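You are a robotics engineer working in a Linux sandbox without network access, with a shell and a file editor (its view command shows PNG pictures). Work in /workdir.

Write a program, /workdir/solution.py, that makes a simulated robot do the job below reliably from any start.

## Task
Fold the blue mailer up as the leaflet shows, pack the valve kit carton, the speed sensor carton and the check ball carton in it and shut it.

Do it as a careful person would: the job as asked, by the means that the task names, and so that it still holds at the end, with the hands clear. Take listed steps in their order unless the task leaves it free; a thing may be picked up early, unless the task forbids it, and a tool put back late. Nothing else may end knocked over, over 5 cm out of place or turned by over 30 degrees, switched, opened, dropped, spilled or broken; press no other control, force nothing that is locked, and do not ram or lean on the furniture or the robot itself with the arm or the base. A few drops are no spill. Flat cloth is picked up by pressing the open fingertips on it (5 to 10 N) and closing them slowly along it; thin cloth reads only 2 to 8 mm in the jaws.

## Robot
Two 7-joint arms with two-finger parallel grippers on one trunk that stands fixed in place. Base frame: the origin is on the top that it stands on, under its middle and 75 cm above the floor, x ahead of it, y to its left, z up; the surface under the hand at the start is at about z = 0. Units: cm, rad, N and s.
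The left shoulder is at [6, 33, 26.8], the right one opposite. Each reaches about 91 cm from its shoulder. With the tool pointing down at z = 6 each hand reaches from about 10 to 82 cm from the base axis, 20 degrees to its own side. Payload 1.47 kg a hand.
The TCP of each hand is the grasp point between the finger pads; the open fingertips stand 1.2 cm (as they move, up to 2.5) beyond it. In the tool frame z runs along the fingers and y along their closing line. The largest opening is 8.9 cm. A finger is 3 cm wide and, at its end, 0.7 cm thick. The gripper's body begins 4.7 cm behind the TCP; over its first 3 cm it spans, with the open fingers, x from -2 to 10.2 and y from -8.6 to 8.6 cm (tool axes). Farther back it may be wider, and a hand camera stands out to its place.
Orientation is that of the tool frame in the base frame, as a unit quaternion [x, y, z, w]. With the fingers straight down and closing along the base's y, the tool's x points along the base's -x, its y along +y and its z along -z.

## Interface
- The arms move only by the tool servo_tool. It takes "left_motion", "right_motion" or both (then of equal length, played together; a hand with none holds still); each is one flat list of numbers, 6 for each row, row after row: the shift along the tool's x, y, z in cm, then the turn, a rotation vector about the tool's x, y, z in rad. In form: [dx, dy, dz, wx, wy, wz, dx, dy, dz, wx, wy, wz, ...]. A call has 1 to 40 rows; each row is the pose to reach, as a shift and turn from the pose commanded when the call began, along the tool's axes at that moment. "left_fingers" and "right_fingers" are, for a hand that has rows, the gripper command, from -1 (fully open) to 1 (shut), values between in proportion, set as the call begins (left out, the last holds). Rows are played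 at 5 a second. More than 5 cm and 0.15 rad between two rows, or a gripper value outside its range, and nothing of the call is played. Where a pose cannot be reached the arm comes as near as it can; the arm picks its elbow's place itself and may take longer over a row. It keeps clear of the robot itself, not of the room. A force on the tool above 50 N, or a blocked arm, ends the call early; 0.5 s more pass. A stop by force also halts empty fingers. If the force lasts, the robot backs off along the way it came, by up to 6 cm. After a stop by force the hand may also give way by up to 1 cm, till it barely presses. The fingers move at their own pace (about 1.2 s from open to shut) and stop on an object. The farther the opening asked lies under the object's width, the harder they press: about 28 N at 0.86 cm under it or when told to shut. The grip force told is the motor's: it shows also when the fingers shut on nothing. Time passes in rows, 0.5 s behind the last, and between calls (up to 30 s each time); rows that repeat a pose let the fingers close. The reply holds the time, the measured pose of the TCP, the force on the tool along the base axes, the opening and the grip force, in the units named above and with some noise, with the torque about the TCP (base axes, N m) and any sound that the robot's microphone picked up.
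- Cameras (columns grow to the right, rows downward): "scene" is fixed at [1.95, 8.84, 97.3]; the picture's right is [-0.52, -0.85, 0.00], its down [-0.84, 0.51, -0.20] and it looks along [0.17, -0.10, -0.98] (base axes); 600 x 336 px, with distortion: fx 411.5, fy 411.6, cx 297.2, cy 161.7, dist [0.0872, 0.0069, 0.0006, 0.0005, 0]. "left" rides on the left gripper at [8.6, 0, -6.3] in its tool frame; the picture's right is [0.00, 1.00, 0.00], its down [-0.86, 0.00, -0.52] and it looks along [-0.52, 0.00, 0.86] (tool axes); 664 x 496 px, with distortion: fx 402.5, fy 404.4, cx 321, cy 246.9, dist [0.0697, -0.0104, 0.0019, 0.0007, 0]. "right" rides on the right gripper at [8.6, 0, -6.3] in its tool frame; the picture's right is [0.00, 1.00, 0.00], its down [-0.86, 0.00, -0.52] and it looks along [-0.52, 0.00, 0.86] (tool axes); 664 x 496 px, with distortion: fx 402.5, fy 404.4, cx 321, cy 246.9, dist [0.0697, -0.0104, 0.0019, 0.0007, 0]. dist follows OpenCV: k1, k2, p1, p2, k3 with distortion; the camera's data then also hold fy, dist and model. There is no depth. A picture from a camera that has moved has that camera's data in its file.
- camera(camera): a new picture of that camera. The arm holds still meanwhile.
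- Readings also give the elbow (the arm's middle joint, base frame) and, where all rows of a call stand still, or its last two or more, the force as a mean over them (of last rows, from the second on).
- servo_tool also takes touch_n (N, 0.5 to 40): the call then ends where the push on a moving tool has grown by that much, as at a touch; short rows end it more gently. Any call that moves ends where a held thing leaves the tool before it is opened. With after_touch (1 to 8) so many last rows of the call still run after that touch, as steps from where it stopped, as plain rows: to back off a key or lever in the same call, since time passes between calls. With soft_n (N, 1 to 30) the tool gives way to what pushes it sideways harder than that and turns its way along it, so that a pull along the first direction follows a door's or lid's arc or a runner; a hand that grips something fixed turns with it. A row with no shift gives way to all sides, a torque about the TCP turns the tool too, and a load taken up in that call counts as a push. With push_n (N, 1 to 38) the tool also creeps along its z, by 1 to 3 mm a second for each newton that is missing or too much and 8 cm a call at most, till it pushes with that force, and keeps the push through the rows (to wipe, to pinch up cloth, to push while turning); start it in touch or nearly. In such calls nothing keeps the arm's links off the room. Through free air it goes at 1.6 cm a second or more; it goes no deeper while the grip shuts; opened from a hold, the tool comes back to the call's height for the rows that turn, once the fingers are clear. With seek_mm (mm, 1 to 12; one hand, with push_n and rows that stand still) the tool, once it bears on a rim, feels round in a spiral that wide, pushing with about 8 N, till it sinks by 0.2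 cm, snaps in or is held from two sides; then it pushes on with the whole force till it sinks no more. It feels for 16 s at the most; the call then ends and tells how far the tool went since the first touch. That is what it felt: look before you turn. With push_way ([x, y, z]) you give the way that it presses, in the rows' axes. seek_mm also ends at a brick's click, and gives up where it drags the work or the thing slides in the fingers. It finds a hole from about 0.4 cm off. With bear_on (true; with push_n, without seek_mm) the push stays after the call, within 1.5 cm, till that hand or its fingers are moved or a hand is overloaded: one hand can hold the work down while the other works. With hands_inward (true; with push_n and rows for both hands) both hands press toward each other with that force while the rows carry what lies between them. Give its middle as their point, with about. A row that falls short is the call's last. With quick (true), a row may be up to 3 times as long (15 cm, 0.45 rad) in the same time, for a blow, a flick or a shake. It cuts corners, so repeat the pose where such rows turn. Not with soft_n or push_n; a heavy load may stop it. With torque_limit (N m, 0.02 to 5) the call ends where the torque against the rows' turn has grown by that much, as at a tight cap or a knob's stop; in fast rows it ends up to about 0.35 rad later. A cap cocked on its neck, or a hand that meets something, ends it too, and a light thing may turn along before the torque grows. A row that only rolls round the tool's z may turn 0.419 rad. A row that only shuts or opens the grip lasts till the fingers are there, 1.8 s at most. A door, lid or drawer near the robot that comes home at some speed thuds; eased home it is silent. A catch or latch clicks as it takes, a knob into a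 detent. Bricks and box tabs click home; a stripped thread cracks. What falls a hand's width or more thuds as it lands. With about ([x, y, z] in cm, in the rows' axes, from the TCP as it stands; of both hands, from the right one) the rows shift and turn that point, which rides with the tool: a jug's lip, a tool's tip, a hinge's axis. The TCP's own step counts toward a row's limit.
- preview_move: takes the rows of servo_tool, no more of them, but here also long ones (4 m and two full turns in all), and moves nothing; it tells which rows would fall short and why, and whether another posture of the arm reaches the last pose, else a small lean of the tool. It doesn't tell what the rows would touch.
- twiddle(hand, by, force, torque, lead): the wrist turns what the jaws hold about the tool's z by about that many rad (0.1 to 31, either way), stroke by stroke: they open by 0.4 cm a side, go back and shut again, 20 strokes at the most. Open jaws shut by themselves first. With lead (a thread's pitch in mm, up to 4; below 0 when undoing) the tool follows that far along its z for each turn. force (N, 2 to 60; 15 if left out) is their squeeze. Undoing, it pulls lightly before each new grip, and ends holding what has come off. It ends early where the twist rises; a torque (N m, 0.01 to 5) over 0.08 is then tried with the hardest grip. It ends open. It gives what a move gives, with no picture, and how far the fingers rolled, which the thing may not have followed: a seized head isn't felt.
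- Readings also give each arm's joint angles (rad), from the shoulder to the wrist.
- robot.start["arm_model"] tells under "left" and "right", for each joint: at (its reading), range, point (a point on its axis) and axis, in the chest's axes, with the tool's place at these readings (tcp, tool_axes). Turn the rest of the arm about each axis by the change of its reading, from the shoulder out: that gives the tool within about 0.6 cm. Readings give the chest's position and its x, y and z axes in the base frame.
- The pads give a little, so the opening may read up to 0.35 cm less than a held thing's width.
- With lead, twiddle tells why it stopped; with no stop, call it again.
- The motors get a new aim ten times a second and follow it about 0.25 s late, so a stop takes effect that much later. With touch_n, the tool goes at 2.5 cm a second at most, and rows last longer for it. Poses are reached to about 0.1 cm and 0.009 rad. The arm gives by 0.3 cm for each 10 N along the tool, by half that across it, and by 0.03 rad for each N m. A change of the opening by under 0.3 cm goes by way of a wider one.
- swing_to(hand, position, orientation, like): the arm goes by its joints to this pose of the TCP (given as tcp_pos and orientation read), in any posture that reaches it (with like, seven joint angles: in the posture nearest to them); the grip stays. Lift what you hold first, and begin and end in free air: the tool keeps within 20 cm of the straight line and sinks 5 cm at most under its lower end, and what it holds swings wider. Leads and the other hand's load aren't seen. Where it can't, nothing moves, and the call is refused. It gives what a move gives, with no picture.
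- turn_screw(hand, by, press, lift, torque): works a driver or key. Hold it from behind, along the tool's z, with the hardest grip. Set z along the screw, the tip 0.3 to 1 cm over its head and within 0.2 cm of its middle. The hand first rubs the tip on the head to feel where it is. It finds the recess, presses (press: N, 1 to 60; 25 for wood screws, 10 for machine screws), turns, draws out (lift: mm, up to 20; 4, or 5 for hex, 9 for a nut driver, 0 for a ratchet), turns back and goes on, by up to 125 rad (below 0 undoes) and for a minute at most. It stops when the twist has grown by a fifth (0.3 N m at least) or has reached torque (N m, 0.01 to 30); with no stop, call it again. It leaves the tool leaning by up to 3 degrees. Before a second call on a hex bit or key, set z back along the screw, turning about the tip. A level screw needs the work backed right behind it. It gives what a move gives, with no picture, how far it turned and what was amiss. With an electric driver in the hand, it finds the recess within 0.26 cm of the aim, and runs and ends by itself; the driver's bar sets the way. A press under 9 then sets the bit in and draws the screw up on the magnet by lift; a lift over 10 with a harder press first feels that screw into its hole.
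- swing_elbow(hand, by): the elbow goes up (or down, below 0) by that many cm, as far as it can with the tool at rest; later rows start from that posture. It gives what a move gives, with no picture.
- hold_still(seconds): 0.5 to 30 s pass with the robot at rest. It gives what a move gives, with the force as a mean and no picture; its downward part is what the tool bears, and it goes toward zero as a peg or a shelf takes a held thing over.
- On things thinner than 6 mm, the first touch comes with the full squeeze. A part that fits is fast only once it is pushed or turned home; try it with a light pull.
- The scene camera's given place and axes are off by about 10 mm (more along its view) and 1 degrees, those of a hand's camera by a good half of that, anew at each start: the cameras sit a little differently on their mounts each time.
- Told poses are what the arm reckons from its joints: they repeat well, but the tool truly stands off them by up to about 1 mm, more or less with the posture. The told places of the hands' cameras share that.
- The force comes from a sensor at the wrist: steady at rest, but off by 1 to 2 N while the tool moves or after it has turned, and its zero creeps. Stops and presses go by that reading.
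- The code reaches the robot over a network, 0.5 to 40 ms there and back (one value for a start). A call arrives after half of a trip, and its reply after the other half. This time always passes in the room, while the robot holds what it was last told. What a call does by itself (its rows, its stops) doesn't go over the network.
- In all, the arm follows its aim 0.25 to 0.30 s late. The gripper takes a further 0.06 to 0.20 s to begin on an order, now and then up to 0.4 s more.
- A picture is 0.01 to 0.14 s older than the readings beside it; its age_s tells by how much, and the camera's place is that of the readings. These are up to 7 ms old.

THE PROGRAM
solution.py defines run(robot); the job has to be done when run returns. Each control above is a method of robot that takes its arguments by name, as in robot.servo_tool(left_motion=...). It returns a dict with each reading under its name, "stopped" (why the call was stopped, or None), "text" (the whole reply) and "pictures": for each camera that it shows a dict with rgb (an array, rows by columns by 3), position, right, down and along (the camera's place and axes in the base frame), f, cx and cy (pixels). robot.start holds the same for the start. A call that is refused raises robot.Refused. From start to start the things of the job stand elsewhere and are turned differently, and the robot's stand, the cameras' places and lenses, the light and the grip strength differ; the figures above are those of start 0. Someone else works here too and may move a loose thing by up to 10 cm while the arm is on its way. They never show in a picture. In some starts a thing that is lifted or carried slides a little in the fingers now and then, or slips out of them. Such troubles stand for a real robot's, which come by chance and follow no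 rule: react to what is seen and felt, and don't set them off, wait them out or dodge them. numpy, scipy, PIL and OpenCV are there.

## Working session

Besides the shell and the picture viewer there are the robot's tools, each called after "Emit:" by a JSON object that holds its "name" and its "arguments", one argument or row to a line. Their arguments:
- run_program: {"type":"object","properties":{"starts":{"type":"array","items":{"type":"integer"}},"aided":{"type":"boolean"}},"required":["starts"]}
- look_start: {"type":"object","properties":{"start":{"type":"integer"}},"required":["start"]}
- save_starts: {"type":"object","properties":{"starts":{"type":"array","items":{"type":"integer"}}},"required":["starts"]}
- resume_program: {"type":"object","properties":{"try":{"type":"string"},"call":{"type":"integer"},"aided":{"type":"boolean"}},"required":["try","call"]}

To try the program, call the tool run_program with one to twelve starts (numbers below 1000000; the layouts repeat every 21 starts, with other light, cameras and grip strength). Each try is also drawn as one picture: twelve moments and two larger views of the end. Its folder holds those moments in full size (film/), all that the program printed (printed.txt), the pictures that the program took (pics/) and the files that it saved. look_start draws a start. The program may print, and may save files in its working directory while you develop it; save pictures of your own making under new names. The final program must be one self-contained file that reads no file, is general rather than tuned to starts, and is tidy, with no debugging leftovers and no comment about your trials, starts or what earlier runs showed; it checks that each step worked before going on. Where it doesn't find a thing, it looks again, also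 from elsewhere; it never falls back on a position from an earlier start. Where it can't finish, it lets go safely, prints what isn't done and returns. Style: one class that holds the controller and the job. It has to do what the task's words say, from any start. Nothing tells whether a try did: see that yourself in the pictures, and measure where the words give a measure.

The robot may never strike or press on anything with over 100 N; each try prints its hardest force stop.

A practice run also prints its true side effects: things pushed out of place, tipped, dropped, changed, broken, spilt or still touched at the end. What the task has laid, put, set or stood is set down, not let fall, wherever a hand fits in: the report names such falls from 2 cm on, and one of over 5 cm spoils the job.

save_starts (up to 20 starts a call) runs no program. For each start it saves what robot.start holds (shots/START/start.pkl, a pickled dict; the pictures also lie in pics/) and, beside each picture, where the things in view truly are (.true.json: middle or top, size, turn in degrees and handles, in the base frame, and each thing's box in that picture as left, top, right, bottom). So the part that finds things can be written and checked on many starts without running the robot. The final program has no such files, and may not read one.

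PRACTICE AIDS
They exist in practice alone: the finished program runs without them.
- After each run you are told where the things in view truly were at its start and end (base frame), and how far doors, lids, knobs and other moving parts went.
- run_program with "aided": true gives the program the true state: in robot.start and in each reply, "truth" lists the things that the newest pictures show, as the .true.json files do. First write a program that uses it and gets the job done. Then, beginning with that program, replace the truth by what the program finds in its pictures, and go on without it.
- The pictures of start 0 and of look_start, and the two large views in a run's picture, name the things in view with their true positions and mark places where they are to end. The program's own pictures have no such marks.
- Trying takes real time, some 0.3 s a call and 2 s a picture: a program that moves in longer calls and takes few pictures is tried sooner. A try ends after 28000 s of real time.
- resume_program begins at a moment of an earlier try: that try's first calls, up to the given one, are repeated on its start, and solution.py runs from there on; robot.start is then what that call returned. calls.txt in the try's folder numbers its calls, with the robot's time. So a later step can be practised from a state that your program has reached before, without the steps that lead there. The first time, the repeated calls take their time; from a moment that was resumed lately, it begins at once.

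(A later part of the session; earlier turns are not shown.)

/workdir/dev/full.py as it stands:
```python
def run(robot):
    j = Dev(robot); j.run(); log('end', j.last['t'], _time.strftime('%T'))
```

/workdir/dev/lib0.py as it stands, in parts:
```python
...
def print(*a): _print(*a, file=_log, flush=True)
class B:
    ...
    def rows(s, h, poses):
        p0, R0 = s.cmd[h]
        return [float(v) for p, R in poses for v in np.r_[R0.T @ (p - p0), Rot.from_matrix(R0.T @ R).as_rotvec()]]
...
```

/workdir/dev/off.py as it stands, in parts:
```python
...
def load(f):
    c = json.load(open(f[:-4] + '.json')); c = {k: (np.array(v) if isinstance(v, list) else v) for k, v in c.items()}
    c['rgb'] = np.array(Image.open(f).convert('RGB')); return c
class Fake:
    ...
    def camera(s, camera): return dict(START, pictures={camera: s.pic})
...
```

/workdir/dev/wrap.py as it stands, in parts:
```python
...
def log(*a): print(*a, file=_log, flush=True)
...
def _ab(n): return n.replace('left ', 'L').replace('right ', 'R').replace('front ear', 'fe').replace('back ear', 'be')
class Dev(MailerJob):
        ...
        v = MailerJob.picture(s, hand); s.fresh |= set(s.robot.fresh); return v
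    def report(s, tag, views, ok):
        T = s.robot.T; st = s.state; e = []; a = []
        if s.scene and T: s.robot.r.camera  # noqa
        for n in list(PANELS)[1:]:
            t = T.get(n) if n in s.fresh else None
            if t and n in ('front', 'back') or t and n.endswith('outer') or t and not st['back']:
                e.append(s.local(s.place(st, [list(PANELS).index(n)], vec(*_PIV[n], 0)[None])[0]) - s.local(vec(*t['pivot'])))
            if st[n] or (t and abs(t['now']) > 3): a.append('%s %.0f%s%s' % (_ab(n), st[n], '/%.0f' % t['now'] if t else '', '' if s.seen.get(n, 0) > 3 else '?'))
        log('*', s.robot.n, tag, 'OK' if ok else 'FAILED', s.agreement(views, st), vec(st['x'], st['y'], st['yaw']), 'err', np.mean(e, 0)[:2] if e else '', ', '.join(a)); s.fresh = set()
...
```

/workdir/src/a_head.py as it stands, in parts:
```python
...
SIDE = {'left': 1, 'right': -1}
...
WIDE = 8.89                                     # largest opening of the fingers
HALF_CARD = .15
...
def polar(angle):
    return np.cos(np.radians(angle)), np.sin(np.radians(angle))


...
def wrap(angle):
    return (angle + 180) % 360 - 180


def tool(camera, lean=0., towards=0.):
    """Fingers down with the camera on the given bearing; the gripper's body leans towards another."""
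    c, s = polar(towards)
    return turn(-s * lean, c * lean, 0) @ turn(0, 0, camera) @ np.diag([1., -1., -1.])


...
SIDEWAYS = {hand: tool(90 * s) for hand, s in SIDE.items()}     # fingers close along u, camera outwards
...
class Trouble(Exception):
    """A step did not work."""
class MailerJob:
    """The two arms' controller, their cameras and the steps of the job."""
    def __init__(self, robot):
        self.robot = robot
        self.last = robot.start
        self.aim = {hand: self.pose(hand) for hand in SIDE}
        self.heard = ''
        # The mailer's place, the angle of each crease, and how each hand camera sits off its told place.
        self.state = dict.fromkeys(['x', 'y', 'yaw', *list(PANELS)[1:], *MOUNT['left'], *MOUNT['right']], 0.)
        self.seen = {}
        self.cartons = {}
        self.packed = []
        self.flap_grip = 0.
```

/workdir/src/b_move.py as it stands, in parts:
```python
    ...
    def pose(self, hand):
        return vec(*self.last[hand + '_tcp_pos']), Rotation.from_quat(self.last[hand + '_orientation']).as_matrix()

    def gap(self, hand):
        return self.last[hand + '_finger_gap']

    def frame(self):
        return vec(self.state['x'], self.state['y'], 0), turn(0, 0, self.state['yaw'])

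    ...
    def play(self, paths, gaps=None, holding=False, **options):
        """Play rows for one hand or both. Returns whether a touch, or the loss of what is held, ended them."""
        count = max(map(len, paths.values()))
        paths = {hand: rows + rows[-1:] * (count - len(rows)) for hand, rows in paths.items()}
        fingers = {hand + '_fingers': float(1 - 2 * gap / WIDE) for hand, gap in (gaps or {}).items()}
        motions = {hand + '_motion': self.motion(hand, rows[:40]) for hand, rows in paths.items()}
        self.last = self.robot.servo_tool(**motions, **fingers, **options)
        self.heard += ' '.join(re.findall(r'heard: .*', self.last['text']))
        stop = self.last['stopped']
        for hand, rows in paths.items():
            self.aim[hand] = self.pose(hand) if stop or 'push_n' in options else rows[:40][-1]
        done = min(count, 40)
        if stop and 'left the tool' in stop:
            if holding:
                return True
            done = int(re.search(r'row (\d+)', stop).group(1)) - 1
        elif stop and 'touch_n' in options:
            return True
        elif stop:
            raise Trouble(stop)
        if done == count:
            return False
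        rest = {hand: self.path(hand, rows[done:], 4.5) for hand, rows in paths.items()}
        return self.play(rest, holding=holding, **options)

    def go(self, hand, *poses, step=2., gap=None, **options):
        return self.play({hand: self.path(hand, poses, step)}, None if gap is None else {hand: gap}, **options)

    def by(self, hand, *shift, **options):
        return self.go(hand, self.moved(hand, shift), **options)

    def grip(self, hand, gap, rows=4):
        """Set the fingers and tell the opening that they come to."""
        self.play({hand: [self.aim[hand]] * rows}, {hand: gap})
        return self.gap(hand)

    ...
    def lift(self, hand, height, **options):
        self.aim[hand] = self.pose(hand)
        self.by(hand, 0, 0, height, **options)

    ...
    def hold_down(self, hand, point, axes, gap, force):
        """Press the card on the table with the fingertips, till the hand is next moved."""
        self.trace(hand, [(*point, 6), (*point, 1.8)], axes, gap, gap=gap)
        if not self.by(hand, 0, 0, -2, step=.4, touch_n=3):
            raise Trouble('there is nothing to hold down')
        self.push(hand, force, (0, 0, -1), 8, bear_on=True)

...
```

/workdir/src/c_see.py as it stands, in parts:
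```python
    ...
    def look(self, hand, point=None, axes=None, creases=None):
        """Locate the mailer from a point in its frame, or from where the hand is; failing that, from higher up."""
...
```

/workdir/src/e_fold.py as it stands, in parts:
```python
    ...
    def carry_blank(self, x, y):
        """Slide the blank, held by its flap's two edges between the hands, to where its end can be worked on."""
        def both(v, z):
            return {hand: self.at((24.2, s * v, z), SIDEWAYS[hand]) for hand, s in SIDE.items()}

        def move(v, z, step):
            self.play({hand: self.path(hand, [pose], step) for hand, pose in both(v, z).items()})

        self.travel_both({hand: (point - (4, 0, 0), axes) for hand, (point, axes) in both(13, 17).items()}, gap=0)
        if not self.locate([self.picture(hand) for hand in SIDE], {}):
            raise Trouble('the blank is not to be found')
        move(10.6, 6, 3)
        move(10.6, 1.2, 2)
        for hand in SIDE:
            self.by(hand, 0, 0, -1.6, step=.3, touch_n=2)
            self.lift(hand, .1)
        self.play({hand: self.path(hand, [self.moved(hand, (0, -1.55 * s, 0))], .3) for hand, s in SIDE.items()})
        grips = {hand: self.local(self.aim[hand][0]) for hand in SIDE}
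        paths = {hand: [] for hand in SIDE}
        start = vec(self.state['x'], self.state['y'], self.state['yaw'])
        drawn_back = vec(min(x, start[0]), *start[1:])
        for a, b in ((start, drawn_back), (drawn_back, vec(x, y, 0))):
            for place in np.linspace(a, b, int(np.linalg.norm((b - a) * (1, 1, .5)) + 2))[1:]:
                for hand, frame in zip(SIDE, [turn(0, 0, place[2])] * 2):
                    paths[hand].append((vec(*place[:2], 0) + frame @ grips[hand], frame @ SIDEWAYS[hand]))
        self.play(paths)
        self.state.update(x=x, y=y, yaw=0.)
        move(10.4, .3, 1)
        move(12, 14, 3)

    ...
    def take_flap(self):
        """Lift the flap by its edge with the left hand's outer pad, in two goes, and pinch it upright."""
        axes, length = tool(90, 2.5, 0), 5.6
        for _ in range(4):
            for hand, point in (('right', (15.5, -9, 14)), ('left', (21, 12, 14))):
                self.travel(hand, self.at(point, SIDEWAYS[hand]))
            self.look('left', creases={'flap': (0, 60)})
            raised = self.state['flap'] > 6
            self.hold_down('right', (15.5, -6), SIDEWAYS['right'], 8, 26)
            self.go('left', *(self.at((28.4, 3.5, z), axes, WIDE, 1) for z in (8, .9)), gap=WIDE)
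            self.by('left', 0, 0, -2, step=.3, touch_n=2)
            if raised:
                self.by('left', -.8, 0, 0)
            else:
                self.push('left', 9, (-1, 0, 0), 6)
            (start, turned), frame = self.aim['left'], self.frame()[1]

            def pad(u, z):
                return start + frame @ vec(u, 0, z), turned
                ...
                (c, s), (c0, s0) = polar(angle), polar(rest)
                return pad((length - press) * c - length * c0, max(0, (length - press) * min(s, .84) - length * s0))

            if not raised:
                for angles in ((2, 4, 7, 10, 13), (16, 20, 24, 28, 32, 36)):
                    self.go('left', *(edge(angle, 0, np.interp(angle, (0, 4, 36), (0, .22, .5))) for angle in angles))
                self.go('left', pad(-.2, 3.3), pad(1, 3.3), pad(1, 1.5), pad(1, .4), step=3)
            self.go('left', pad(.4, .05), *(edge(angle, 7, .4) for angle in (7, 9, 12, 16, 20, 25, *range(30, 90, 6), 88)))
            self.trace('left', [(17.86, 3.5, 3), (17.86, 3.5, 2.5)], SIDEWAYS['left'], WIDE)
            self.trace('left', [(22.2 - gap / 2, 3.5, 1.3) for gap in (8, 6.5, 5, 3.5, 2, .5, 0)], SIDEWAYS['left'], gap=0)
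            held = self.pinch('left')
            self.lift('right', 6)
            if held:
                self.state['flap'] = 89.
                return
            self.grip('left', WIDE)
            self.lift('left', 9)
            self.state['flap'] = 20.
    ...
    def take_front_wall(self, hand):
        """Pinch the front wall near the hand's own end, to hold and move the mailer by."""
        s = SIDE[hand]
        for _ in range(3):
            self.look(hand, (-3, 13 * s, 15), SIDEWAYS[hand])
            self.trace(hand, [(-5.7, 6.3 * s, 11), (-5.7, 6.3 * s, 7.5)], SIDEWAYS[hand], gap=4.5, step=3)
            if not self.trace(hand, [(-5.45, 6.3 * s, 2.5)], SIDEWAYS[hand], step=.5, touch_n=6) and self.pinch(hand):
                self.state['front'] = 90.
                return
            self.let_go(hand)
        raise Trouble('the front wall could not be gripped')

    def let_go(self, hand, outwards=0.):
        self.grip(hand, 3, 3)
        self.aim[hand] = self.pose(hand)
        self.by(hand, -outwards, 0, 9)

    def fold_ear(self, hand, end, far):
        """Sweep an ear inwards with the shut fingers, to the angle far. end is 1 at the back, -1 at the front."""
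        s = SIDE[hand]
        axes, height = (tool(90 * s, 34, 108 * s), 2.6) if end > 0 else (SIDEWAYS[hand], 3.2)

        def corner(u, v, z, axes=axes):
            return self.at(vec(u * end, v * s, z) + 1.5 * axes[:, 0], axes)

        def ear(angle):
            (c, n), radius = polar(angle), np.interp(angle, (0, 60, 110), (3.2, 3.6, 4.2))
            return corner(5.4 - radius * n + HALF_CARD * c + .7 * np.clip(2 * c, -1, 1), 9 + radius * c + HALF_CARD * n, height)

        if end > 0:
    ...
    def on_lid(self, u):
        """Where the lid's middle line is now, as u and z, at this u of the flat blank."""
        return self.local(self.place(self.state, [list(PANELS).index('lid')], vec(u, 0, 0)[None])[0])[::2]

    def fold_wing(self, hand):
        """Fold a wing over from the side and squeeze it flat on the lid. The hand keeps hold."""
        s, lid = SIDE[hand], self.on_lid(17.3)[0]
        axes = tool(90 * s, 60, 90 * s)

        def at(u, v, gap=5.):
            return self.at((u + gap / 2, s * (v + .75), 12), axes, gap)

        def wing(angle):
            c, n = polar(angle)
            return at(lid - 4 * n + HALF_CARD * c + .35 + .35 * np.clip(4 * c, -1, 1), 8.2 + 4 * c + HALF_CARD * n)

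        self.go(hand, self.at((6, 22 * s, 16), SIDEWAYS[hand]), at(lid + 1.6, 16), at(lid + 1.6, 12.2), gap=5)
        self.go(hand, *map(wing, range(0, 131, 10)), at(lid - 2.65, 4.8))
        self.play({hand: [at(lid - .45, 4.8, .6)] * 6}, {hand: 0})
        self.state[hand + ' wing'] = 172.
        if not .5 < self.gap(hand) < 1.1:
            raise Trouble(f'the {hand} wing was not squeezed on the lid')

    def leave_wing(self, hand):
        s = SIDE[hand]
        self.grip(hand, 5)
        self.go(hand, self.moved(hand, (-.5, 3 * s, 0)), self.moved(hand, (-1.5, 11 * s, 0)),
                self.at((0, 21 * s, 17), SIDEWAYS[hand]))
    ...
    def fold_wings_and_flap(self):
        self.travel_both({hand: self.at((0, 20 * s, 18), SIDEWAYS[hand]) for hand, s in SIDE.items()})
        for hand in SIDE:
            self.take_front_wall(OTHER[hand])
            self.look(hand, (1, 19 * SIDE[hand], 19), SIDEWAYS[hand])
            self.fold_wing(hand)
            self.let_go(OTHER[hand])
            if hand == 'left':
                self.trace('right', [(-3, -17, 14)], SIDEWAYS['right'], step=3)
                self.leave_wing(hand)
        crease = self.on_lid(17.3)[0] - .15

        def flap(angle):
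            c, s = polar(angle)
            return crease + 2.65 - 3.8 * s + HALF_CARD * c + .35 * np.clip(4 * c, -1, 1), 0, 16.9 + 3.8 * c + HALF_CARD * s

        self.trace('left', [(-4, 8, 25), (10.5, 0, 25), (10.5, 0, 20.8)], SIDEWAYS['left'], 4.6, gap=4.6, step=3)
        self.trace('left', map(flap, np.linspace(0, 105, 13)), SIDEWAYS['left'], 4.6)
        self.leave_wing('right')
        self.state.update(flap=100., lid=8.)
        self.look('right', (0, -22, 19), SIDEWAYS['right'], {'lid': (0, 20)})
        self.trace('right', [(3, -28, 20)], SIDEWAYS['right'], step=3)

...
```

View /workdir/runs/069_start21/film.png

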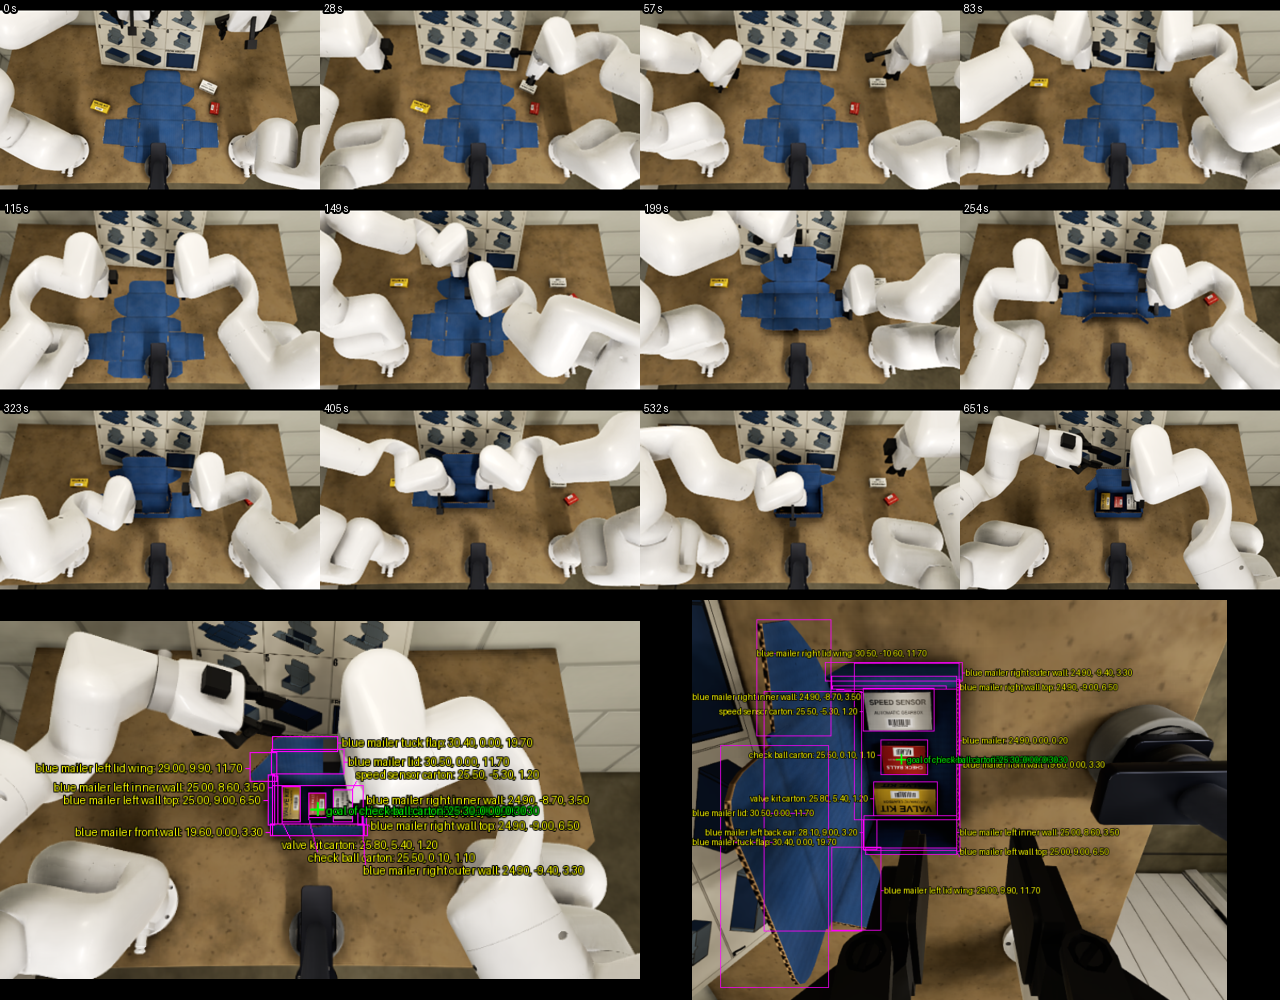

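```bash
cd /workdir && sed -n '262,278p;433,446p;488,530p' dev/lib0.py; grep -n -A12 "^def run" runs/066_start0/solution.py | cut -c1-250;  grep -n -i "wing" runs/066_start0/log.txt runs/063_start0/log.txt | cut -c1-220 | head -30; grep -n "ratchet" runs/0[2-6]*/solution.py | grep -v "def " | cut -c1-260 | tail -4; for d in runs/067*; do stat -c '%y %n' $d/log.txt $d/pics/000_left.png; done
```

```text
    def ratchet(s, h, edge, out, L, R, gap=8.89, N=9, via=8, top=88):
        out = V(*out, 0); o = V(0, np.sign((s.M @ out) @ (s.M @ R)[:, 1]) * gap / 2, tipz(gap)); e = V(*edge, 0) + out * .6
        s.sync(h)
        s.go(h, s.tip(e + V(0, 0, via), R, o), s.tip(e + V(0, 0, .9), R, o), f=fcmd(gap))
        s.by(h, [0, 0, -2], touch_n=2, step=.3)
        s.push(h, N, -out, rows=6)
        p0, R0 = s.cmd[h]; way = [float(v) for v in R0.T @ s.M @ -out]
        def at(d, z): return p0 + s.M @ (out * d + V(0, 0, z)), R0
        def arc(a, rho=0, pre=0):
            t = np.radians(a); t0 = np.radians(rho)
            return at((L - pre) * np.cos(t) - L * np.cos(t0), max(0, (L - pre) * np.sin(min(t, 1.0)) - L * np.sin(t0)))
        pre = lambda a: np.interp(a, [0, 4, 36], [0, .22, .5])
        s.play({h: [arc(a, 0, pre(a)) for a in (2, 4, 7, 10, 13)]}, tag='bite'); s.look()
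        s.play({h: [arc(a, 0, pre(a)) for a in (16, 20, 24, 28, 32, 36)]}, tag='bite'); s.look()
        s.play({h: [at(-.2, 3.3), at(1, 3.3), at(1, 1.5), at(1, .4)]}); s.look()
        s.sync(h)
        s.play({h: [at(.4, .05)] + [arc(a, 7, .4) for a in (7, 9, 12, 16, 20, 25, 30, 36, 42, 48, 54, 60, 67, 74, 81, 88) if a <= top]}, tag='bite2'); s.look()
    def wing(s, h, H=6.5, g=5.):
        sg = 1 if h == 'left' else -1
        R = tool(90 * sg, 60, 90 * sg)
        def at(u, v, g=g): return s.tip([u + g / 2, sg * (v + .75), 12], R, (0, 0, tipz(g)))
        def arc(a, r=4.):
            t = np.radians(a); return at(H - r * np.sin(t) + .15 * np.cos(t) + .35 + .35 * np.clip(4 * np.cos(t), -1, 1), 8.2 + r * np.cos(t) + .15 * np.sin(t))
        s.go(h, s.tip([6, sg * 22, 16], tool(90 * sg)), at(H + 1.6, 16), at(H + 1.6, 12.2), f=fcmd(g)); s.J()
        s.go(h, *[arc(a) for a in range(0, 91, 10)], tag='wing'); s.guard()
        s.go(h, *[arc(a) for a in range(100, 131, 10)], at(H - .15 - g / 2, 4.8), tag='wing'); s.guard(); s.J()
        s.play({h: [at(H - .15 - .3, 4.8, .6)] * 6}, {h: 1}, tag='pinch'); s.guard(); s.look(h)
    def unwing(s, h, H=6.5, g=5.):
        sg = 1 if h == 'left' else -1
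        s.grip(h, fcmd(g), 4); s.by(h, [-.5, sg * 3, 0]); s.by(h, [-1, sg * 8, 0]); s.go(h, s.tip([0, sg * 22, 16], tool(90 * sg))); s.guard()
    def flap(s, h, H=(6.35, 16.9), top=115):
    def flap(s, h, H=(6.35, 16.9), top=105, g=4.6):
        sg = 1 if h == 'left' else -1
        R = tool(90 * sg); o = (0, 0, tipz(g))
        def arc(a, r=3.8):
            t = np.radians(a); return [g / 2 + H[0] - r * np.sin(t) + .15 * np.cos(t) + .35 + .35 * np.clip(4 * np.cos(t), -1, 1), 0, H[1] + r * np.cos(t) + .15 * np.sin(t)], R
        s.T_(h, ([-4, 8 * sg, 25], R), ([10.5, 0, 25], R), ([10.5, 0, 20.8], R), f=fcmd(g), step=3, off=o)
        s.T_(h, *[arc(a) for a in np.linspace(0, top, 13)], tag='flap', off=o); s.guard()
    def shut(s, h, H=(5.8, 6.42), g0=4.6):
        sg = 1 if h == 'left' else -1
        def at(th, lam, g, psi=None, dA=None, back=0., up=0.):
            t, d = np.radians(th), np.radians(th - lam)
            if dA is None: dA = g * np.sin(d) + (g * np.cos(d) - .3) * np.tan(np.radians(psi - 90)) - .15
            r = 10.46 - dA; R = tool(90 * sg, lam, 180); l = np.radians(lam)
            A = V(H[0] - r * np.sin(t) + .15 * np.cos(t) + back, 0, H[1] + r * np.cos(t) + .15 * np.sin(t) + up)
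            return s.tip(A - g / 2 * V(np.cos(l), 0, np.sin(l)), R, (0, 0, tipz(g)))
        s.go(h, *[at(a, 0, g0, 104) for a in range(0, 16, 5)], tag='lid', step=1); s.guard()
        s.go(h, *[at(a, 0, g0, 104) for a in range(20, 36, 5)], tag='lid'); s.guard()
        s.go(h, *[at(a, max(0, a - 45), 5.7, 107) for a in (35, 35, 40, 45, 50, 54)], f=fcmd(5.7), tag='lid'); s.guard()
        s.go(h, *[at(a, max(0, a - 45), 5.7, 107) for a in (57, 60, 63)], tag='lid'); s.guard()
        s.go(h, at(65, 16, 5.7, dA=3.5), at(67, 12, 5.7, dA=2.5), tag='slide', step=.7); s.guard()
        s.go(h, *[at(a, 12, 5.7, dA=2.8) for a in (72, 77, 82, 87)], tag='lid'); s.guard()
        s.by(h, [0, 0, -1.5], touch_n=6, step=.2, tag='home'); s.guard()
        s.by(h, [0, 0, 8], step=1); s.guard()
    def shut(s, h, g0=4.6):
        sg = 1 if h == 'left' else -1
        def at(th, lam, g, psi=None, dA=None):
            t, d = np.radians(th), np.radians(th - lam); H = (np.interp(th, [0, 20], [5.9, 5.35]), 6.45)
            if dA is None: dA = g * np.sin(d) + (g * np.cos(d) - .3) * np.tan(np.radians(psi - 90)) - .15
            r = 10.46 - dA; R = tool(90 * sg, lam, 180); l = np.radians(lam)
            A = V(H[0] - r * np.sin(t) + .15 * np.cos(t), 0, H[1] + r * np.cos(t) + .15 * np.sin(t))
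            return s.tip(A - g / 2 * V(np.cos(l), 0, np.sin(l)), R, (0, 0, tipz(g)))
        s.go(h, *[at(a, 0, g0, 106) for a in range(5, 36, 5)], tag='lid', step=1); s.guard()
        s.go(h, *[at(a, max(0, a - 45), 5.7, 110) for a in (35, 35, 40, 45, 50, 54)], f=fcmd(5.7), tag='lid'); s.guard()
        s.go(h, *[at(a, max(0, a - 45), 5.7, 110) for a in (57, 60, 63)], tag='lid'); s.guard(); print(s.T['front wall']['centre'], s.T['lid']['centre'])
        for a, lam in ((67, 13), (72, 7), (80, 0), (86, -8)): s.on(h, at(a, lam, 5.7, dA=5.1), tag='lid', step=.5); s.guard()
        s.by(h, [0, 0, -1.5], touch_n=8, step=.2, tag='home'); s.guard()
        s.by(h, [0, 0, 8], step=1); s.guard()
525:def run(robot):
526-    b = B(robot); b.look(); h='left'
527-    b.pack('left', 'valve kit', 2.6, 4.6)
528-    b.swing(h, b.tip([6,20,16], tool(90)), like=[.7,.3,0,2.3,0,.5,2.4])
529-    b.pack('right', 'speed sensor', -2.5, -4.6)
530-    b.pack('right', 'check ball', -.01, None); b.T_('right', ([8,-28,14], tool(180,8,180)))
531-    b.swing('right', b.tip([0,-17,16], tool(-90)), like=[.9,0,0,2.7,0,.4,2.5])
532-    b.look(); print([b.T[n + ' carton']['centre'] for n in ('valve kit', 'speed sensor', 'check ball')]); b.take_front('right')
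533-    b.wing('left'); b.unwing('left')
534-    b.leave('right'); b.take_front('left'); b.wing('right')
535-    b.grip('left', fcmd(3), 3); b.by('left', [0,0,8]); b.flap('left'); b.unwing('right')
536-    b.T_('right', ([3,-28,20], tool(-90)), step=3)
537-    b.shut('left')
runs/066_start0/log.txt:5:13 swing left [-0.01 -0.01 -0.01] None [0.436, -0.628, 0.04, 2.724, 0.028, 1.045, 2.023]
runs/066_start0/log.txt:12:34 swing right [-0.05  0.01 -0.05] None [0.726, -0.784, -0.021, 2.812, -0.016, 1.11, 2.288]
runs/066_start0/log.txt:18:41 wing l tip [ 5.26  9.19 12.03] err [-0.08  0.07  0.02] F [1.3 1.5 1.1] gap 5.08 
runs/066_start0/log.txt:19: [42 scene] [25.0, -0.1, 0.2] -91.0 0 Lwing 80, lid 2
runs/066_start0/log.txt:20:43 wing l tip [ 6.27  5.56 12.  ] err [-0.07  0.    0.  ] F [-0.01  0.6   0.7 ] gap 5.05 
runs/066_start0/log.txt:21: [44 scene] [25.0, 0.0, 0.2] -91.0 0 Lwing 141, lid -1
runs/066_start0/log.txt:24: [46 scene] [25.0, 0.0, 0.2] -90.0 0 Lwing 172, lid 3
runs/066_start0/log.txt:26: [52 scene] [25.0, 0.0, 0.2] -90.0 0 lid -1, Lwing 91
runs/066_start0/log.txt:30:61 wing r tip [ 5.42 -9.23 12.06] err [ 0.07 -0.12  0.06] F [ 1.32 -1.99 -0.4 ] gap 5.08 
runs/066_start0/log.txt:31: [62 scene] [25.0, 0.2, 0.2] -90.0 0 Rwing 78, lid 2
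runs/066_start0/log.txt:32:63 wing r tip [ 6.36 -5.58 12.  ] err [ 0.02 -0.02  0.  ] F [-0.2 -0.5 -0.4] gap 5.0 
runs/066_start0/log.txt:33: [64 scene] [25.0, 0.1, 0.2] -90.0 0 Rwing 142, lid -1
runs/066_start0/log.txt:36: [66 scene] [25.0, 0.0, 0.2] -90.0 0 Rwing 172, lid 4
runs/066_start0/log.txt:40: [77 scene] [25.4, 0.2, 0.2] -92.0 0 lid 9, Rwing 103
runs/063_start0/log.txt:5:13 swing left [ 0.02 -0.    0.01] None [0.433, -0.628, 0.044, 2.723, 0.028, 1.045, 2.023]
runs/063_start0/log.txt:14:39 swing right [ 0.03 -0.01  0.04] None [0.724, -0.785, -0.023, 2.812, -0.019, 1.114, 2.286]
runs/063_start0/log.txt:19:46 wing l tip [ 5.29  9.14 12.  ] err [-0.06  0.03 -0.01] F [1.2 1.8 1.3] gap 5.08 
runs/063_start0/log.txt:20: [47 scene] [24.9, -0.1, 0.2] -90.0 0 Lwing 82, lid 2
runs/063_start0/log.txt:21:48 wing l tip [ 6.27  5.57 12.01] err [-0.07  0.01  0.01] F [-0.2  0.7  1.3] gap 5.05 
runs/063_start0/log.txt:22: [49 scene] [24.9, 0.0, 0.2] -91.0 0 Lwing 141, lid -1
runs/063_start0/log.txt:25: [51 scene] [24.8, 0.0, 0.2] -90.0 0 Lwing 172, lid 4
runs/063_start0/log.txt:27: [57 scene] [24.8, 0.0, 0.2] -90.0 0 lid -1, Lwing 91
runs/063_start0/log.txt:31:66 wing r tip [ 5.34 -9.23 11.97] err [-0.01 -0.12 -0.04] F [ 1.1 -2.1 -0.3] gap 5.05 
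runs/063_start0/log.txt:32: [67 scene] [24.7, 0.2, 0.2] -90.0 0 Rwing 82, lid 3
runs/063_start0/log.txt:33:68 wing r tip [ 6.26 -5.59 11.9 ] err [-0.09 -0.04 -0.1 ] F [-0.21 -1.1  -0.4 ] gap 5.0 
runs/063_start0/log.txt:34: [69 scene] [24.8, 0.1, 0.2] -89.0 0 Rwing 140, lid -1
runs/063_start0/log.txt:37: [71 scene] [24.8, 0.1, 0.2] -90.0 0 Rwing 172, lid 4
runs/063_start0/log.txt:42: [84 scene] [25.2, 0.3, 0.2] -91.0 0 lid -0, Rwing 103
runs/026_start0/solution.py:198:    b.ratchet('left', [27.8, 3.5], (1, 0), 5.6, tool(90, 2.5, 0))
runs/037_start0/solution.py:280:    b.ratchet('left', [27.8, 3.5], (1, 0), 5.6, tool(90, 2.5, 0))
runs/038_start0/solution.py:282:    b.ratchet('left', [27.8, 3.5], (1, 0), 5.6, tool(90, 2.5, 0))
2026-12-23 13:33:58.246908770 +0000 runs/067_start21/log.txt
1970-01-01 00:00:00.000000000 +0000 runs/067_start21/pics/000_left.png
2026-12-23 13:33:38.566909654 +0000 runs/067_start23/log.txt
1970-01-01 00:00:00.000000000 +0000 runs/067_start23/pics/000_left.png
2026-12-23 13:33:33.775919927 +0000 runs/067_start24/log.txt
1970-01-01 00:00:00.000000000 +0000 runs/067_start24/pics/000_left.png
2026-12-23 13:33:41.834909507 +0000 runs/067_start31/log.txt
1970-01-01 00:00:00.000000000 +0000 runs/067_start31/pics/000_left.png
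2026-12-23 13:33:37.644409675 +0000 runs/067_start33/log.txt
1970-01-01 00:00:00.000000000 +0000 runs/067_start33/pics/000_left.png
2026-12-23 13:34:06.059706373 +0000 runs/067_start36/log.txt
1970-01-01 00:00:00.000000000 +0000 runs/067_start36/pics/000_left.png
```

```bash
cd /workdir && sed -n 150,178p runs/069_start21/log.txt | cut -c1-190; grep -n "heard" runs/069_start21/calls.txt | cut -c1-200 | head; head -c 1500 runs/069_start21/calls.txt
```

```text
  138 slide:283<fold_ears:1008 r [ -5.34 -12.71   2.44] F [-0. -1.  2.] g 0.28   
  139 look:508<fold_ears:1009 l [-1.11 16.91 13.73] F [ 0. -0. -0.] g 0.0   
* 140 locate OK (125, 10) [25.01 -5.17  0.23] err [0.12 0.03] front 90/90, back 81/81?, lid 1/1?, flap 5?, Lfe -35/-34, Lbe -11, Rfe -35/-34?, Rbe -11/-11?
  141 fold_ear:999<fold_ears:1012 l [10.41 12.93  1.46] F [-1. -0. -1.] g 0.0 ERR 0.4/0 J[-0.31  0.11  0.98  2.67  1.92  0.26  0.35]  
  142 fold_ear:1000<fold_ears:1012 l [2.74 6.5  1.57] F [-1.  0. -0.] g 0.0   
  143 fold_ear:1001<fold_ears:1012 l [-0.18 19.47  6.38] F [ 0. -0. -0.] g 0.0   
  144 look:508<fold_ears:1014 l [-1.18 15.01 13.78] F [ 0.  0. -0.] g 0.0   
* 145 locate OK (126, 11) [24.93 -5.17  0.05] err [0.03 0.03] front 91/90, back 78/76?, lid -1?, flap 5?, Lfe -35/-34, Lbe 73/74, Rfe -35/-34?, Rbe -11/-11?
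  146 fold_ear:999<fold_ears:1012 l [-10.69  13.11   3.05] F [ 0. -0.  0.] g 0.0   
  147 fold_ear:1000<fold_ears:1012 l [-2.78  6.86  3.01] F [ 1.  0. -1.] g 0.0   
  148 fold_ear:1001<fold_ears:1012 l [-1.72 18.5   8.74] F [0. 0. 0.] g 0.0   
  149 look:508<fold_ears:1014 l [-1.1  15.01 13.81] F [ 0. -0. -0.] g 0.0   
* 150 locate OK (116, 8) [24.95 -5.15  0.05] err [0.05 0.05] front 91/90, back 77/76?, lid -2?, flap 5?, Lfe 79/79, Lbe 73/73, Rfe -35/-34?, Rbe -11/-11?
  151 grip:216<let_go:977 r [-5.45 -6.16  2.41] F [-0.  0.  0.] g 2.99   
  152 let_go:979<<lambda>:1208 r [-5.5  -6.25 11.4 ] F [ 0.  0. -1.] g 2.99   
===== 7 fold the right ears call 152 t 289.5 14:05:45
  153 trace:267<fold_ears:1006 r [ -2.04 -19.99  15.02] F [ 0.  0. -0.] g 0.0   
  154 look:508<take_front_wall:968 l [-3.14 13.02 14.75] F [-0. -0.  0.] g 0.0   
* 155 locate OK (101, 5) [24.93 -5.21  0.07] err [ 0.02 -0.11] front 91, back 76?, lid -2/1?, flap 5?, Lfe 79/79, Lbe 73/73, Rfe -35/-34?, Rbe -11
  156 trace:267<take_front_wall:969 l [-5.9   6.3   7.42] F [-0. -0.  0.] g 4.53   
  157 trace:267<take_front_wall:970 l [-5.67  6.24  2.46] F [0. 0. 0.] g 4.53   
  158 grip:216<pinch:278 l [-5.65  6.26  2.34] F [ 0.  0. -0.] g 0.28   
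  159 slide:283<fold_ears:1008 l [-5.52 16.42  2.32] F [ 1. -1.  2.] g 0.28   
  160 look:508<fold_ears:1009 r [ -1.02 -16.95  13.98] F [-0.  0. -0.] g 0.0   
* 161 locate OK (113, 11) [24.86  5.09 -0.22] err [0.17 0.06] front 91/90, back 75/75?, lid 0?, flap 5?, Lfe 79/79?, Lbe 73/73?, Rfe -35/-34, Rbe -11
  162 fold_ear:999<fold_ears:1012 r [ 10.57 -12.91   1.88] F [-0. -1. -0.] g 0.0   
  163 fold_ear:1000<fold_ears:1012 r [ 2.91 -6.47  1.83] F [-0. -1. -0.] g 0.0   
  164 fold_ear:1001<fold_ears:1012 r [  0.07 -19.5    6.67] F [1. 1. 0.] g 0.0   
  165 look:508<fold_ears:1014 r [ -1.05 -15.01  14.03] F [ 0.  0. -0.] g 0.0   
1 1.5 s servo_tool
2 5.2 s swing_to
3 7.5 s servo_tool
4 11.5 s swing_to
5 12.4 s servo_tool
6 12.4 s camera
7 12.4 s camera
8 17.2 s servo_tool
9 17.2 s camera
10 17.2 s camera
11 21.9 s servo_tool
12 28.0 s servo_tool
13 28.0 s camera
14 29.5 s servo_tool
15 31.4 s servo_tool
16 33.9 s servo_tool
17 37.8 s servo_tool
18 39.4 s servo_tool
19 40.9 s servo_tool
20 41.9 s servo_tool
21 43.0 s servo_tool
22 43.0 s camera
23 44.9 s servo_tool
24 44.9 s camera
25 46.7 s servo_tool
26 48.6 s servo_tool
27 50.7 s servo_tool
28 53.6 s servo_tool
29 55.3 s servo_tool
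30 56.6 s servo_tool
31 57.6 s servo_tool
32 58.7 s servo_tool
33 58.7 s camera
34 64.6 s servo_tool
35 64.6 s camera
36 66.1 s servo_tool
37 68.0 s servo_tool
38 70.1 s servo_tool
39 73.1 s servo_tool
40 74.7 s servo_tool
41 76.2 s servo_tool
42 77.2 s servo_tool
43 78.3 s servo_tool
44 78.3 s camera
45 83.0 s servo_tool
46 83.0 s camera
47 83.0 s camera
48 84.6 s servo_tool
49 85.7 s servo_tool
50 87.5 s servo_tool
51 88.2 s servo_tool
52 90.0 s servo_tool
53 90.7 s servo_tool
54 92.5 s servo_tool
55 95.4 s servo_tool
56 96.3 s servo_tool
57 98.0 s servo_tool
58 105.9 s servo_tool
59 105.9 s camera
60 106.0 s camera
61 111.3 s servo_tool
62 111.3 s camera
63 111.4 s camera
64 115.2 s servo_tool
65 115.2 s camera
66 115.2 s camera
67 118.4 s servo_tool
68 119.6 s servo_tool
69 119.6 s camera
70 121.9 s servo_tool
71 123.5 s servo_tool
72 125.7 s servo_tool
73 128.3 s servo_tool
74 129.7 s servo_tool
75 131.5 s servo_tool
```

```bash
cd /workdir && grep -n -A14 "^def run" runs/038_start0/solution.py | cut -c1-250; sed -n 8,24p runs/038_start0/log.txt | cut -c1-200; grep -n "stopped" runs/069_start21/log.txt | grep -v TOUCH | cut -c1-250
```

```text
279:def run(robot):
280-    b = B(robot); b.look()
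281-    b.hold('right', [15.5, -6], tool(-90), gap=8, via=6, N=26)
282-    b.ratchet('left', [27.8, 3.5], (1, 0), 5.6, tool(90, 2.5, 0))
283-    b.T_('left', ([22.16 - 4.3, 3.5, 3], tool(90)), ([22.16 - 4.3, 3.5, 2.5], tool(90)), off=(0,0,1.2))
284-    b.T_('left', *[([22.2 - g / 2, 3.5, 1.3], tool(90)) for g in (8, 6.5, 5, 3.5, 2, .5, 0, 0, 0)], f=1, tag='pinch'); b.look()
285-    if b.last['left_finger_gap'] < .1: return
286-    b.up('right', 5); b.shift('left', (16, 4), 0, step=1.5); b.look()
287-    b.sync('right'); b.T_('right', ([12, -16, 6], tool(-90, 10, 0)))
288-    b.hold('right', [3, -20.3], tool(-90, 12, 0), via=4, N=15)
289-    def arc(g, beta=0, r=16.85):
290-        a = g + beta; t = np.radians(a); R = tool(90, np.interp(a, [70, 115, 170], [0, 15, 15]), 180); q = np.radians(beta)
291-        return V(-5.4 + 10.8 * np.cos(q) + r * np.cos(t), 3.5, .15 + 10.8 * np.sin(q) + r * np.sin(t)) - R[:, 2] * 1.15, R
292-    b.T_('left', *[arc(a) for a in range(5, 96, 5)], *[arc(a) for a in range(90, 44, -7)], tag='arc'); b.look(); b.J()
293-    b.up('right', 6)
 [13 scene] [8.8, 4.8, 0.2] -89.0 0 flap 12
14 bite2 l tip [18.43  3.24  4.26] err [ 0.3  -0.14  0.24] F [6.91 0.44 2.6 ] gap 8.93 
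 [15 scene] [8.8, 4.8, 0.2] -89.0 0 flap 83
17 pinch l tip [22.15  3.26  1.66] err [-0.01 -0.21  0.37] F [ 0.55 -2.21  6.2 ] gap 0.35 
 [18 scene] [8.7, 4.7, 0.2] -88.0 0 flap 88
 [22 scene] [16.1, 4.1, 0.2] -90.0 0 flap 89
26 press r tip [  2.96 -20.39   0.31] err [ 0.03 -0.01 -0.07] F [-3.8 -3.2 15.2] gap 0.0 
27 arc l tip [16.83  3.47 14.28] err [0.18 0.01 0.46] F [-1.3 -0.9 -1. ] gap 0.28 
 [28 scene] [16.2, 4.3, 0.4] -90.0 0 flap 41, Rinner 2, Router -2, lid 3, back 45
   J [ 1.25 -0.29 -0.49  2.49 -0.15  0.91  2.44] [ 1.07 -0.29 -0.33  3.01  0.1   0.56  2.25]
 [31 scene] [24.9, 0.2, 0.3] -90.0 1 Router -0
34 press r tip [-8.39 -5.95  0.27] err [-0.    0.01 -0.03] F [-2.2 -5.5 15.5] gap 0.0 
35 front l tip [ 0.66  3.71 27.86] err [0.21 0.24 0.38] F [ 0.3 -3.5 -4.8] gap 0.33 
 [36 scene] [22.3, 0.6, 4.9] -89.0 59 flap 9, front 57, lid -1, back 30
37 front l tip [10.5   3.57 22.93] err [0.25 0.11 0.62] F [ 0.25 -3.   -0.4 ] gap 0.33 
 [38 scene] [24.4, 0.8, 2.6] -88.0 27 flap 12, front 26, lid 1, back 50
40 front l tip [16.84  3.59 14.15] err [0.18 0.12 0.33] F [0.01 0.2  0.  ] gap 0.28 
56:  52 carry_blank:803<lay_out_blank:823 r [ 24.3  -10.57   0.04] F [-1. -1.  1.] g 0.0   stopped in row 6 (right hand): the force on the tool passed its limit at 50 N (the readings are from after the
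91:  83 lift:225<take_flap:869 r [15.65 -6.15  1.3 ] F [-0.  0. -0.] g 8.0   stopped in row 3 (right hand): the held thing left the tool; the commanded pose is now the measured one
141:  130 lift:225<fold_back_wall:960 r [ -0.32 -20.6    1.8 ] F [-0.  0.  0.] g 7.96   stopped in row 3 (right hand): the held thing left the tool; the commanded pose is now the measured one
242:  227 tuck_side:1066<fold_second_side:1116 l [0.04 7.23 4.12] F [ 0.  0. -0.] g 4.37   stopped in row 3 (left hand): the held thing left the tool; the commanded pose is now the measured one
```

```bash
cd /workdir
cat > dev/e.py <<'EOF'
"""edit helper: from e import R; R('file', old, new)"""
import glob
def R(f, old, new, count=1):
    p = glob.glob('/workdir/src/%s*.py' % f)[0] if len(f) == 1 else '/workdir/' + f
    s = open(p).read(); assert s.count(old) == count, (f, s.count(old), old[:70]); open(p, 'w').write(s.replace(old, new))
EOF
PYTHONPATH=dev python3 - <<'EOF'
from e import R
R('a', "        self.heard = ''\n", "        self.strained = set()                   # hands whose commanded pose is only known roughly, after a push\n        self.heard = ''\n")
R('b', """        for hand, rows in paths.items():
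            self.aim[hand] = self.pose(hand) if stop or 'push_n' in options else rows[:40][-1]
""", """        for hand, rows in paths.items():
            self.aim[hand] = rows[:40][-1]
            if stop or 'push_n' in options:
                self.aim[hand] = self.pose(hand)
                self.strained.add(hand)
            elif hand in self.strained and self.load(hand) < 5.5:
                self.aim[hand] = self.pose(hand)
                self.strained.remove(hand)
""")
R('b', """    def frame(self):""", """    def load(self, hand):
        return np.linalg.norm(self.last[hand + '_ft_force'])

    def frame(self):""")
R('b', """        self.aim[hand] = self.pose(hand)
        self.by(hand, 0, 0, height, **options)""", """        self.by(hand, 0, 0, height, **options)""")
R('b', """[(*point, 6), (*point, 1.8)], axes, gap, gap=gap)
        if not self.by(hand, 0, 0, -2, step=.4, touch_n=3):""", """[(*point, 6), (*point, 1.3)], axes, gap, gap=gap)
        if not self.by(hand, 0, 0, -1.5, step=.15, touch_n=3):""")
R('e', """        move(10.6, 1.2, 2)
        for hand in SIDE:
            self.by(hand, 0, 0, -1.6, step=.3, touch_n=2)
""", """        move(10.6, .6, 2)
        for hand in SIDE:
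            self.by(hand, 0, 0, -1.2, step=.08, touch_n=2)
""")
R('e', "self.hold_down('right', (15.5, -6), SIDEWAYS['right'], 8, 26)", "self.hold_down('right', (15.5, -5.5), tool(-90, 12, -90), 8, 26)")
R('e', "self.at((28.4, 3.5, z), axes, WIDE, 1) for z in (8, .9)", "self.at((28.4, 4.2, z), axes, WIDE, 1) for z in (8, .9)")
R('e', "self.by('left', 0, 0, -2, step=.3, touch_n=2)", "self.by('left', 0, 0, -1.5, step=.15, touch_n=2)")
R('e', "[(17.86, 3.5, 3), (17.86, 3.5, 2.5)]", "[(17.86, 4.2, 3), (17.86, 4.2, 2.5)]")
R('e', "(22.2 - gap / 2, 3.5, 1.3)", "(22.2 - gap / 2, 4.2, 1.3)")
R('e', """        self.grip(hand, 3, 3)
        self.aim[hand] = self.pose(hand)
""", """        self.grip(hand, 3, 3)
""")
R('e', """        s, lid = SIDE[hand], self.on_lid(17.3)[0]
        axes = tool(90 * s, 60, 90 * s)

        def at(u, v, gap=5.):
            return self.at((u + gap / 2, s * (v + .75), 12), axes, gap)

        def wing(angle):
            c, n = polar(angle)
            return at(lid - 4 * n + HALF_CARD * c + .35 + .35 * np.clip(4 * c, -1, 1), 8.2 + 4 * c + HALF_CARD * n)

        self.go(hand, self.at((6, 22 * s, 16), SIDEWAYS[hand]), at(lid + 1.6, 16), at(lid + 1.6, 12.2), gap=5)
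        self.go(hand, *map(wing, range(0, 131, 10)), at(lid - 2.65, 4.8))
        self.play({hand: [at(lid - .45, 4.8, .6)] * 6}, {hand: 0})
        self.state[hand + ' wing'] = 172.
        if not .5 < self.gap(hand) < 1.1:
            raise Trouble(f'the {hand} wing was not squeezed on the lid')

    def leave_wing(self, hand):
        s = SIDE[hand]
        self.grip(hand, 5)
""", """        s = SIDE[hand]
        axes = tool(90 * s, 60, 90 * s)

        def at(u, v, gap=6.):
            return self.at((self.on_lid(18.3)[0] + u + gap / 2, s * (v + .75), 12), axes, gap)

        def wing(angle):
            c, n = polar(angle)
            return at(HALF_CARD * c - 3.2 * n + .35 + .35 * np.clip(4 * c, -1, 1), 8.2 + 3.2 * c + HALF_CARD * n)

        for _ in range(3):
            self.look(hand, (1, 19 * s, 19), SIDEWAYS[hand], {hand + ' wing': (0, 60)})
            self.go(hand, self.at((6, 22 * s, 16), SIDEWAYS[hand]), at(1.4, 16), at(1.4, 11.4), gap=6)
            self.go(hand, *map(wing, range(0, 91, 10)))
            self.go(hand, *map(wing, (100, 110, 120)), at(-2.8, 5), step=.5)
            self.play({hand: [at(-.45, 4.8, .6)] * 6}, {hand: 0})
            if .5 < self.gap(hand) < 1.1:
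                self.state[hand + ' wing'] = 172.
                return
            self.leave_wing(hand)
            self.state[hand + ' wing'] = 40.
        raise Trouble(f'the {hand} wing could not be folded')

    def leave_wing(self, hand):
        s = SIDE[hand]
        self.grip(hand, 6)
""")
R('e', """            self.look(hand, (1, 19 * SIDE[hand], 19), SIDEWAYS[hand])
            self.fold_wing(hand)""", """            self.fold_wing(hand)""")
R('dev/wrap.py', """    def report(s, tag""", """    peek = ('fold_wing', 'fold_wings_and_flap', 'shut_lid')
    def play(s, *a, **k):
        r = MailerJob.play(s, *a, **k); fr = _sys._getframe(1)
        while fr.f_code.co_name in ('play', 'go', 'by', 'trace', 'grip', 'pinch', 'lift', 'push'): fr = fr.f_back
        if fr.f_code.co_name in s.peek and s.robot.T:
            s.robot.camera(camera='scene'); T = s.robot.T
            b = T.get('blue mailer') if 'blue mailer' in s.robot.fresh else None
            log('      ~', b and (b['centre'], b.get('turned', b.get('turn'))), ', '.join('%s %.0f' % (_ab(n), T[n]['now']) for n in s.robot.fresh if n in ('lid', 'flap', 'back', 'front', 'left wing', 'right wing')))
        return r
    def report(s, tag""")
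EOF
python3 - <<'EOF'
import json
d=json.load(open('/workdir/runs/069_start21/t301.json'))
print(d['truth'][0], d['truth'][-1])
print([x['name'] for x in d['truth']])
EOF
dev/b dev dev/full.py
```

```text
{'name': 'blue mailer', 'centre': [25.0, 0.0, 0.2], 'size': [18.6, 10.8, 0.3], 'yaw': -90.0, 'tilt': 0, 'foot_top_z': [0.0, 0.4]} {'name': 'blue mailer left front ear', 'centre': [21.9, 9.0, 3.2], 'handles': [[23.7, 9.0, 2.9]], 'moves': 'turns', 'axis': [0.01, 0.0, -1.0], 'pivot': [19.5, 9.0, 3.4], 'now': 89.5, 'shut_open': [90.0, 0.0]}
['blue mailer', 'valve kit carton', 'blue mailer inside', 'speed sensor carton', 'check ball carton', 'blue mailer right front ear', 'blue mailer right inner wall', 'blue mailer front wall', 'blue mailer right wall top', 'blue mailer right outer wall', 'blue mailer right back ear', 'blue mailer back wall', 'blue mailer left lid wing', 'blue mailer right lid wing', 'blue mailer lid', 'blue mailer left front ear']
```

```bash
cd /workdir && sed -i "s/b.get('turned', b.get('turn'))/b['yaw']/" dev/wrap.py && dev/b dev dev/full.py && cat > dev/s <<'EOF'
#!/bin/bash
# dev/s [run]: one-glance summary of each try of a run
cd /workdir; n=${1:-$(ls runs | tail -1 | cut -d_ -f1)}
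for d in runs/${n}_*; do echo "## $d $(grep '^=====' $d/log.txt | tail -1 | cut -c6-60) | $(tail -1 $d/log.txt | cut -c1-30)"; grep -h "^!!!!!\|FAILED\|passed its limit\|blocked\|thud\|SIDE" $d/log.txt | cut -c1-${2:-170} | head -${3:-6}; done
EOF
chmod +x dev/s
```

```text
(no output)
```

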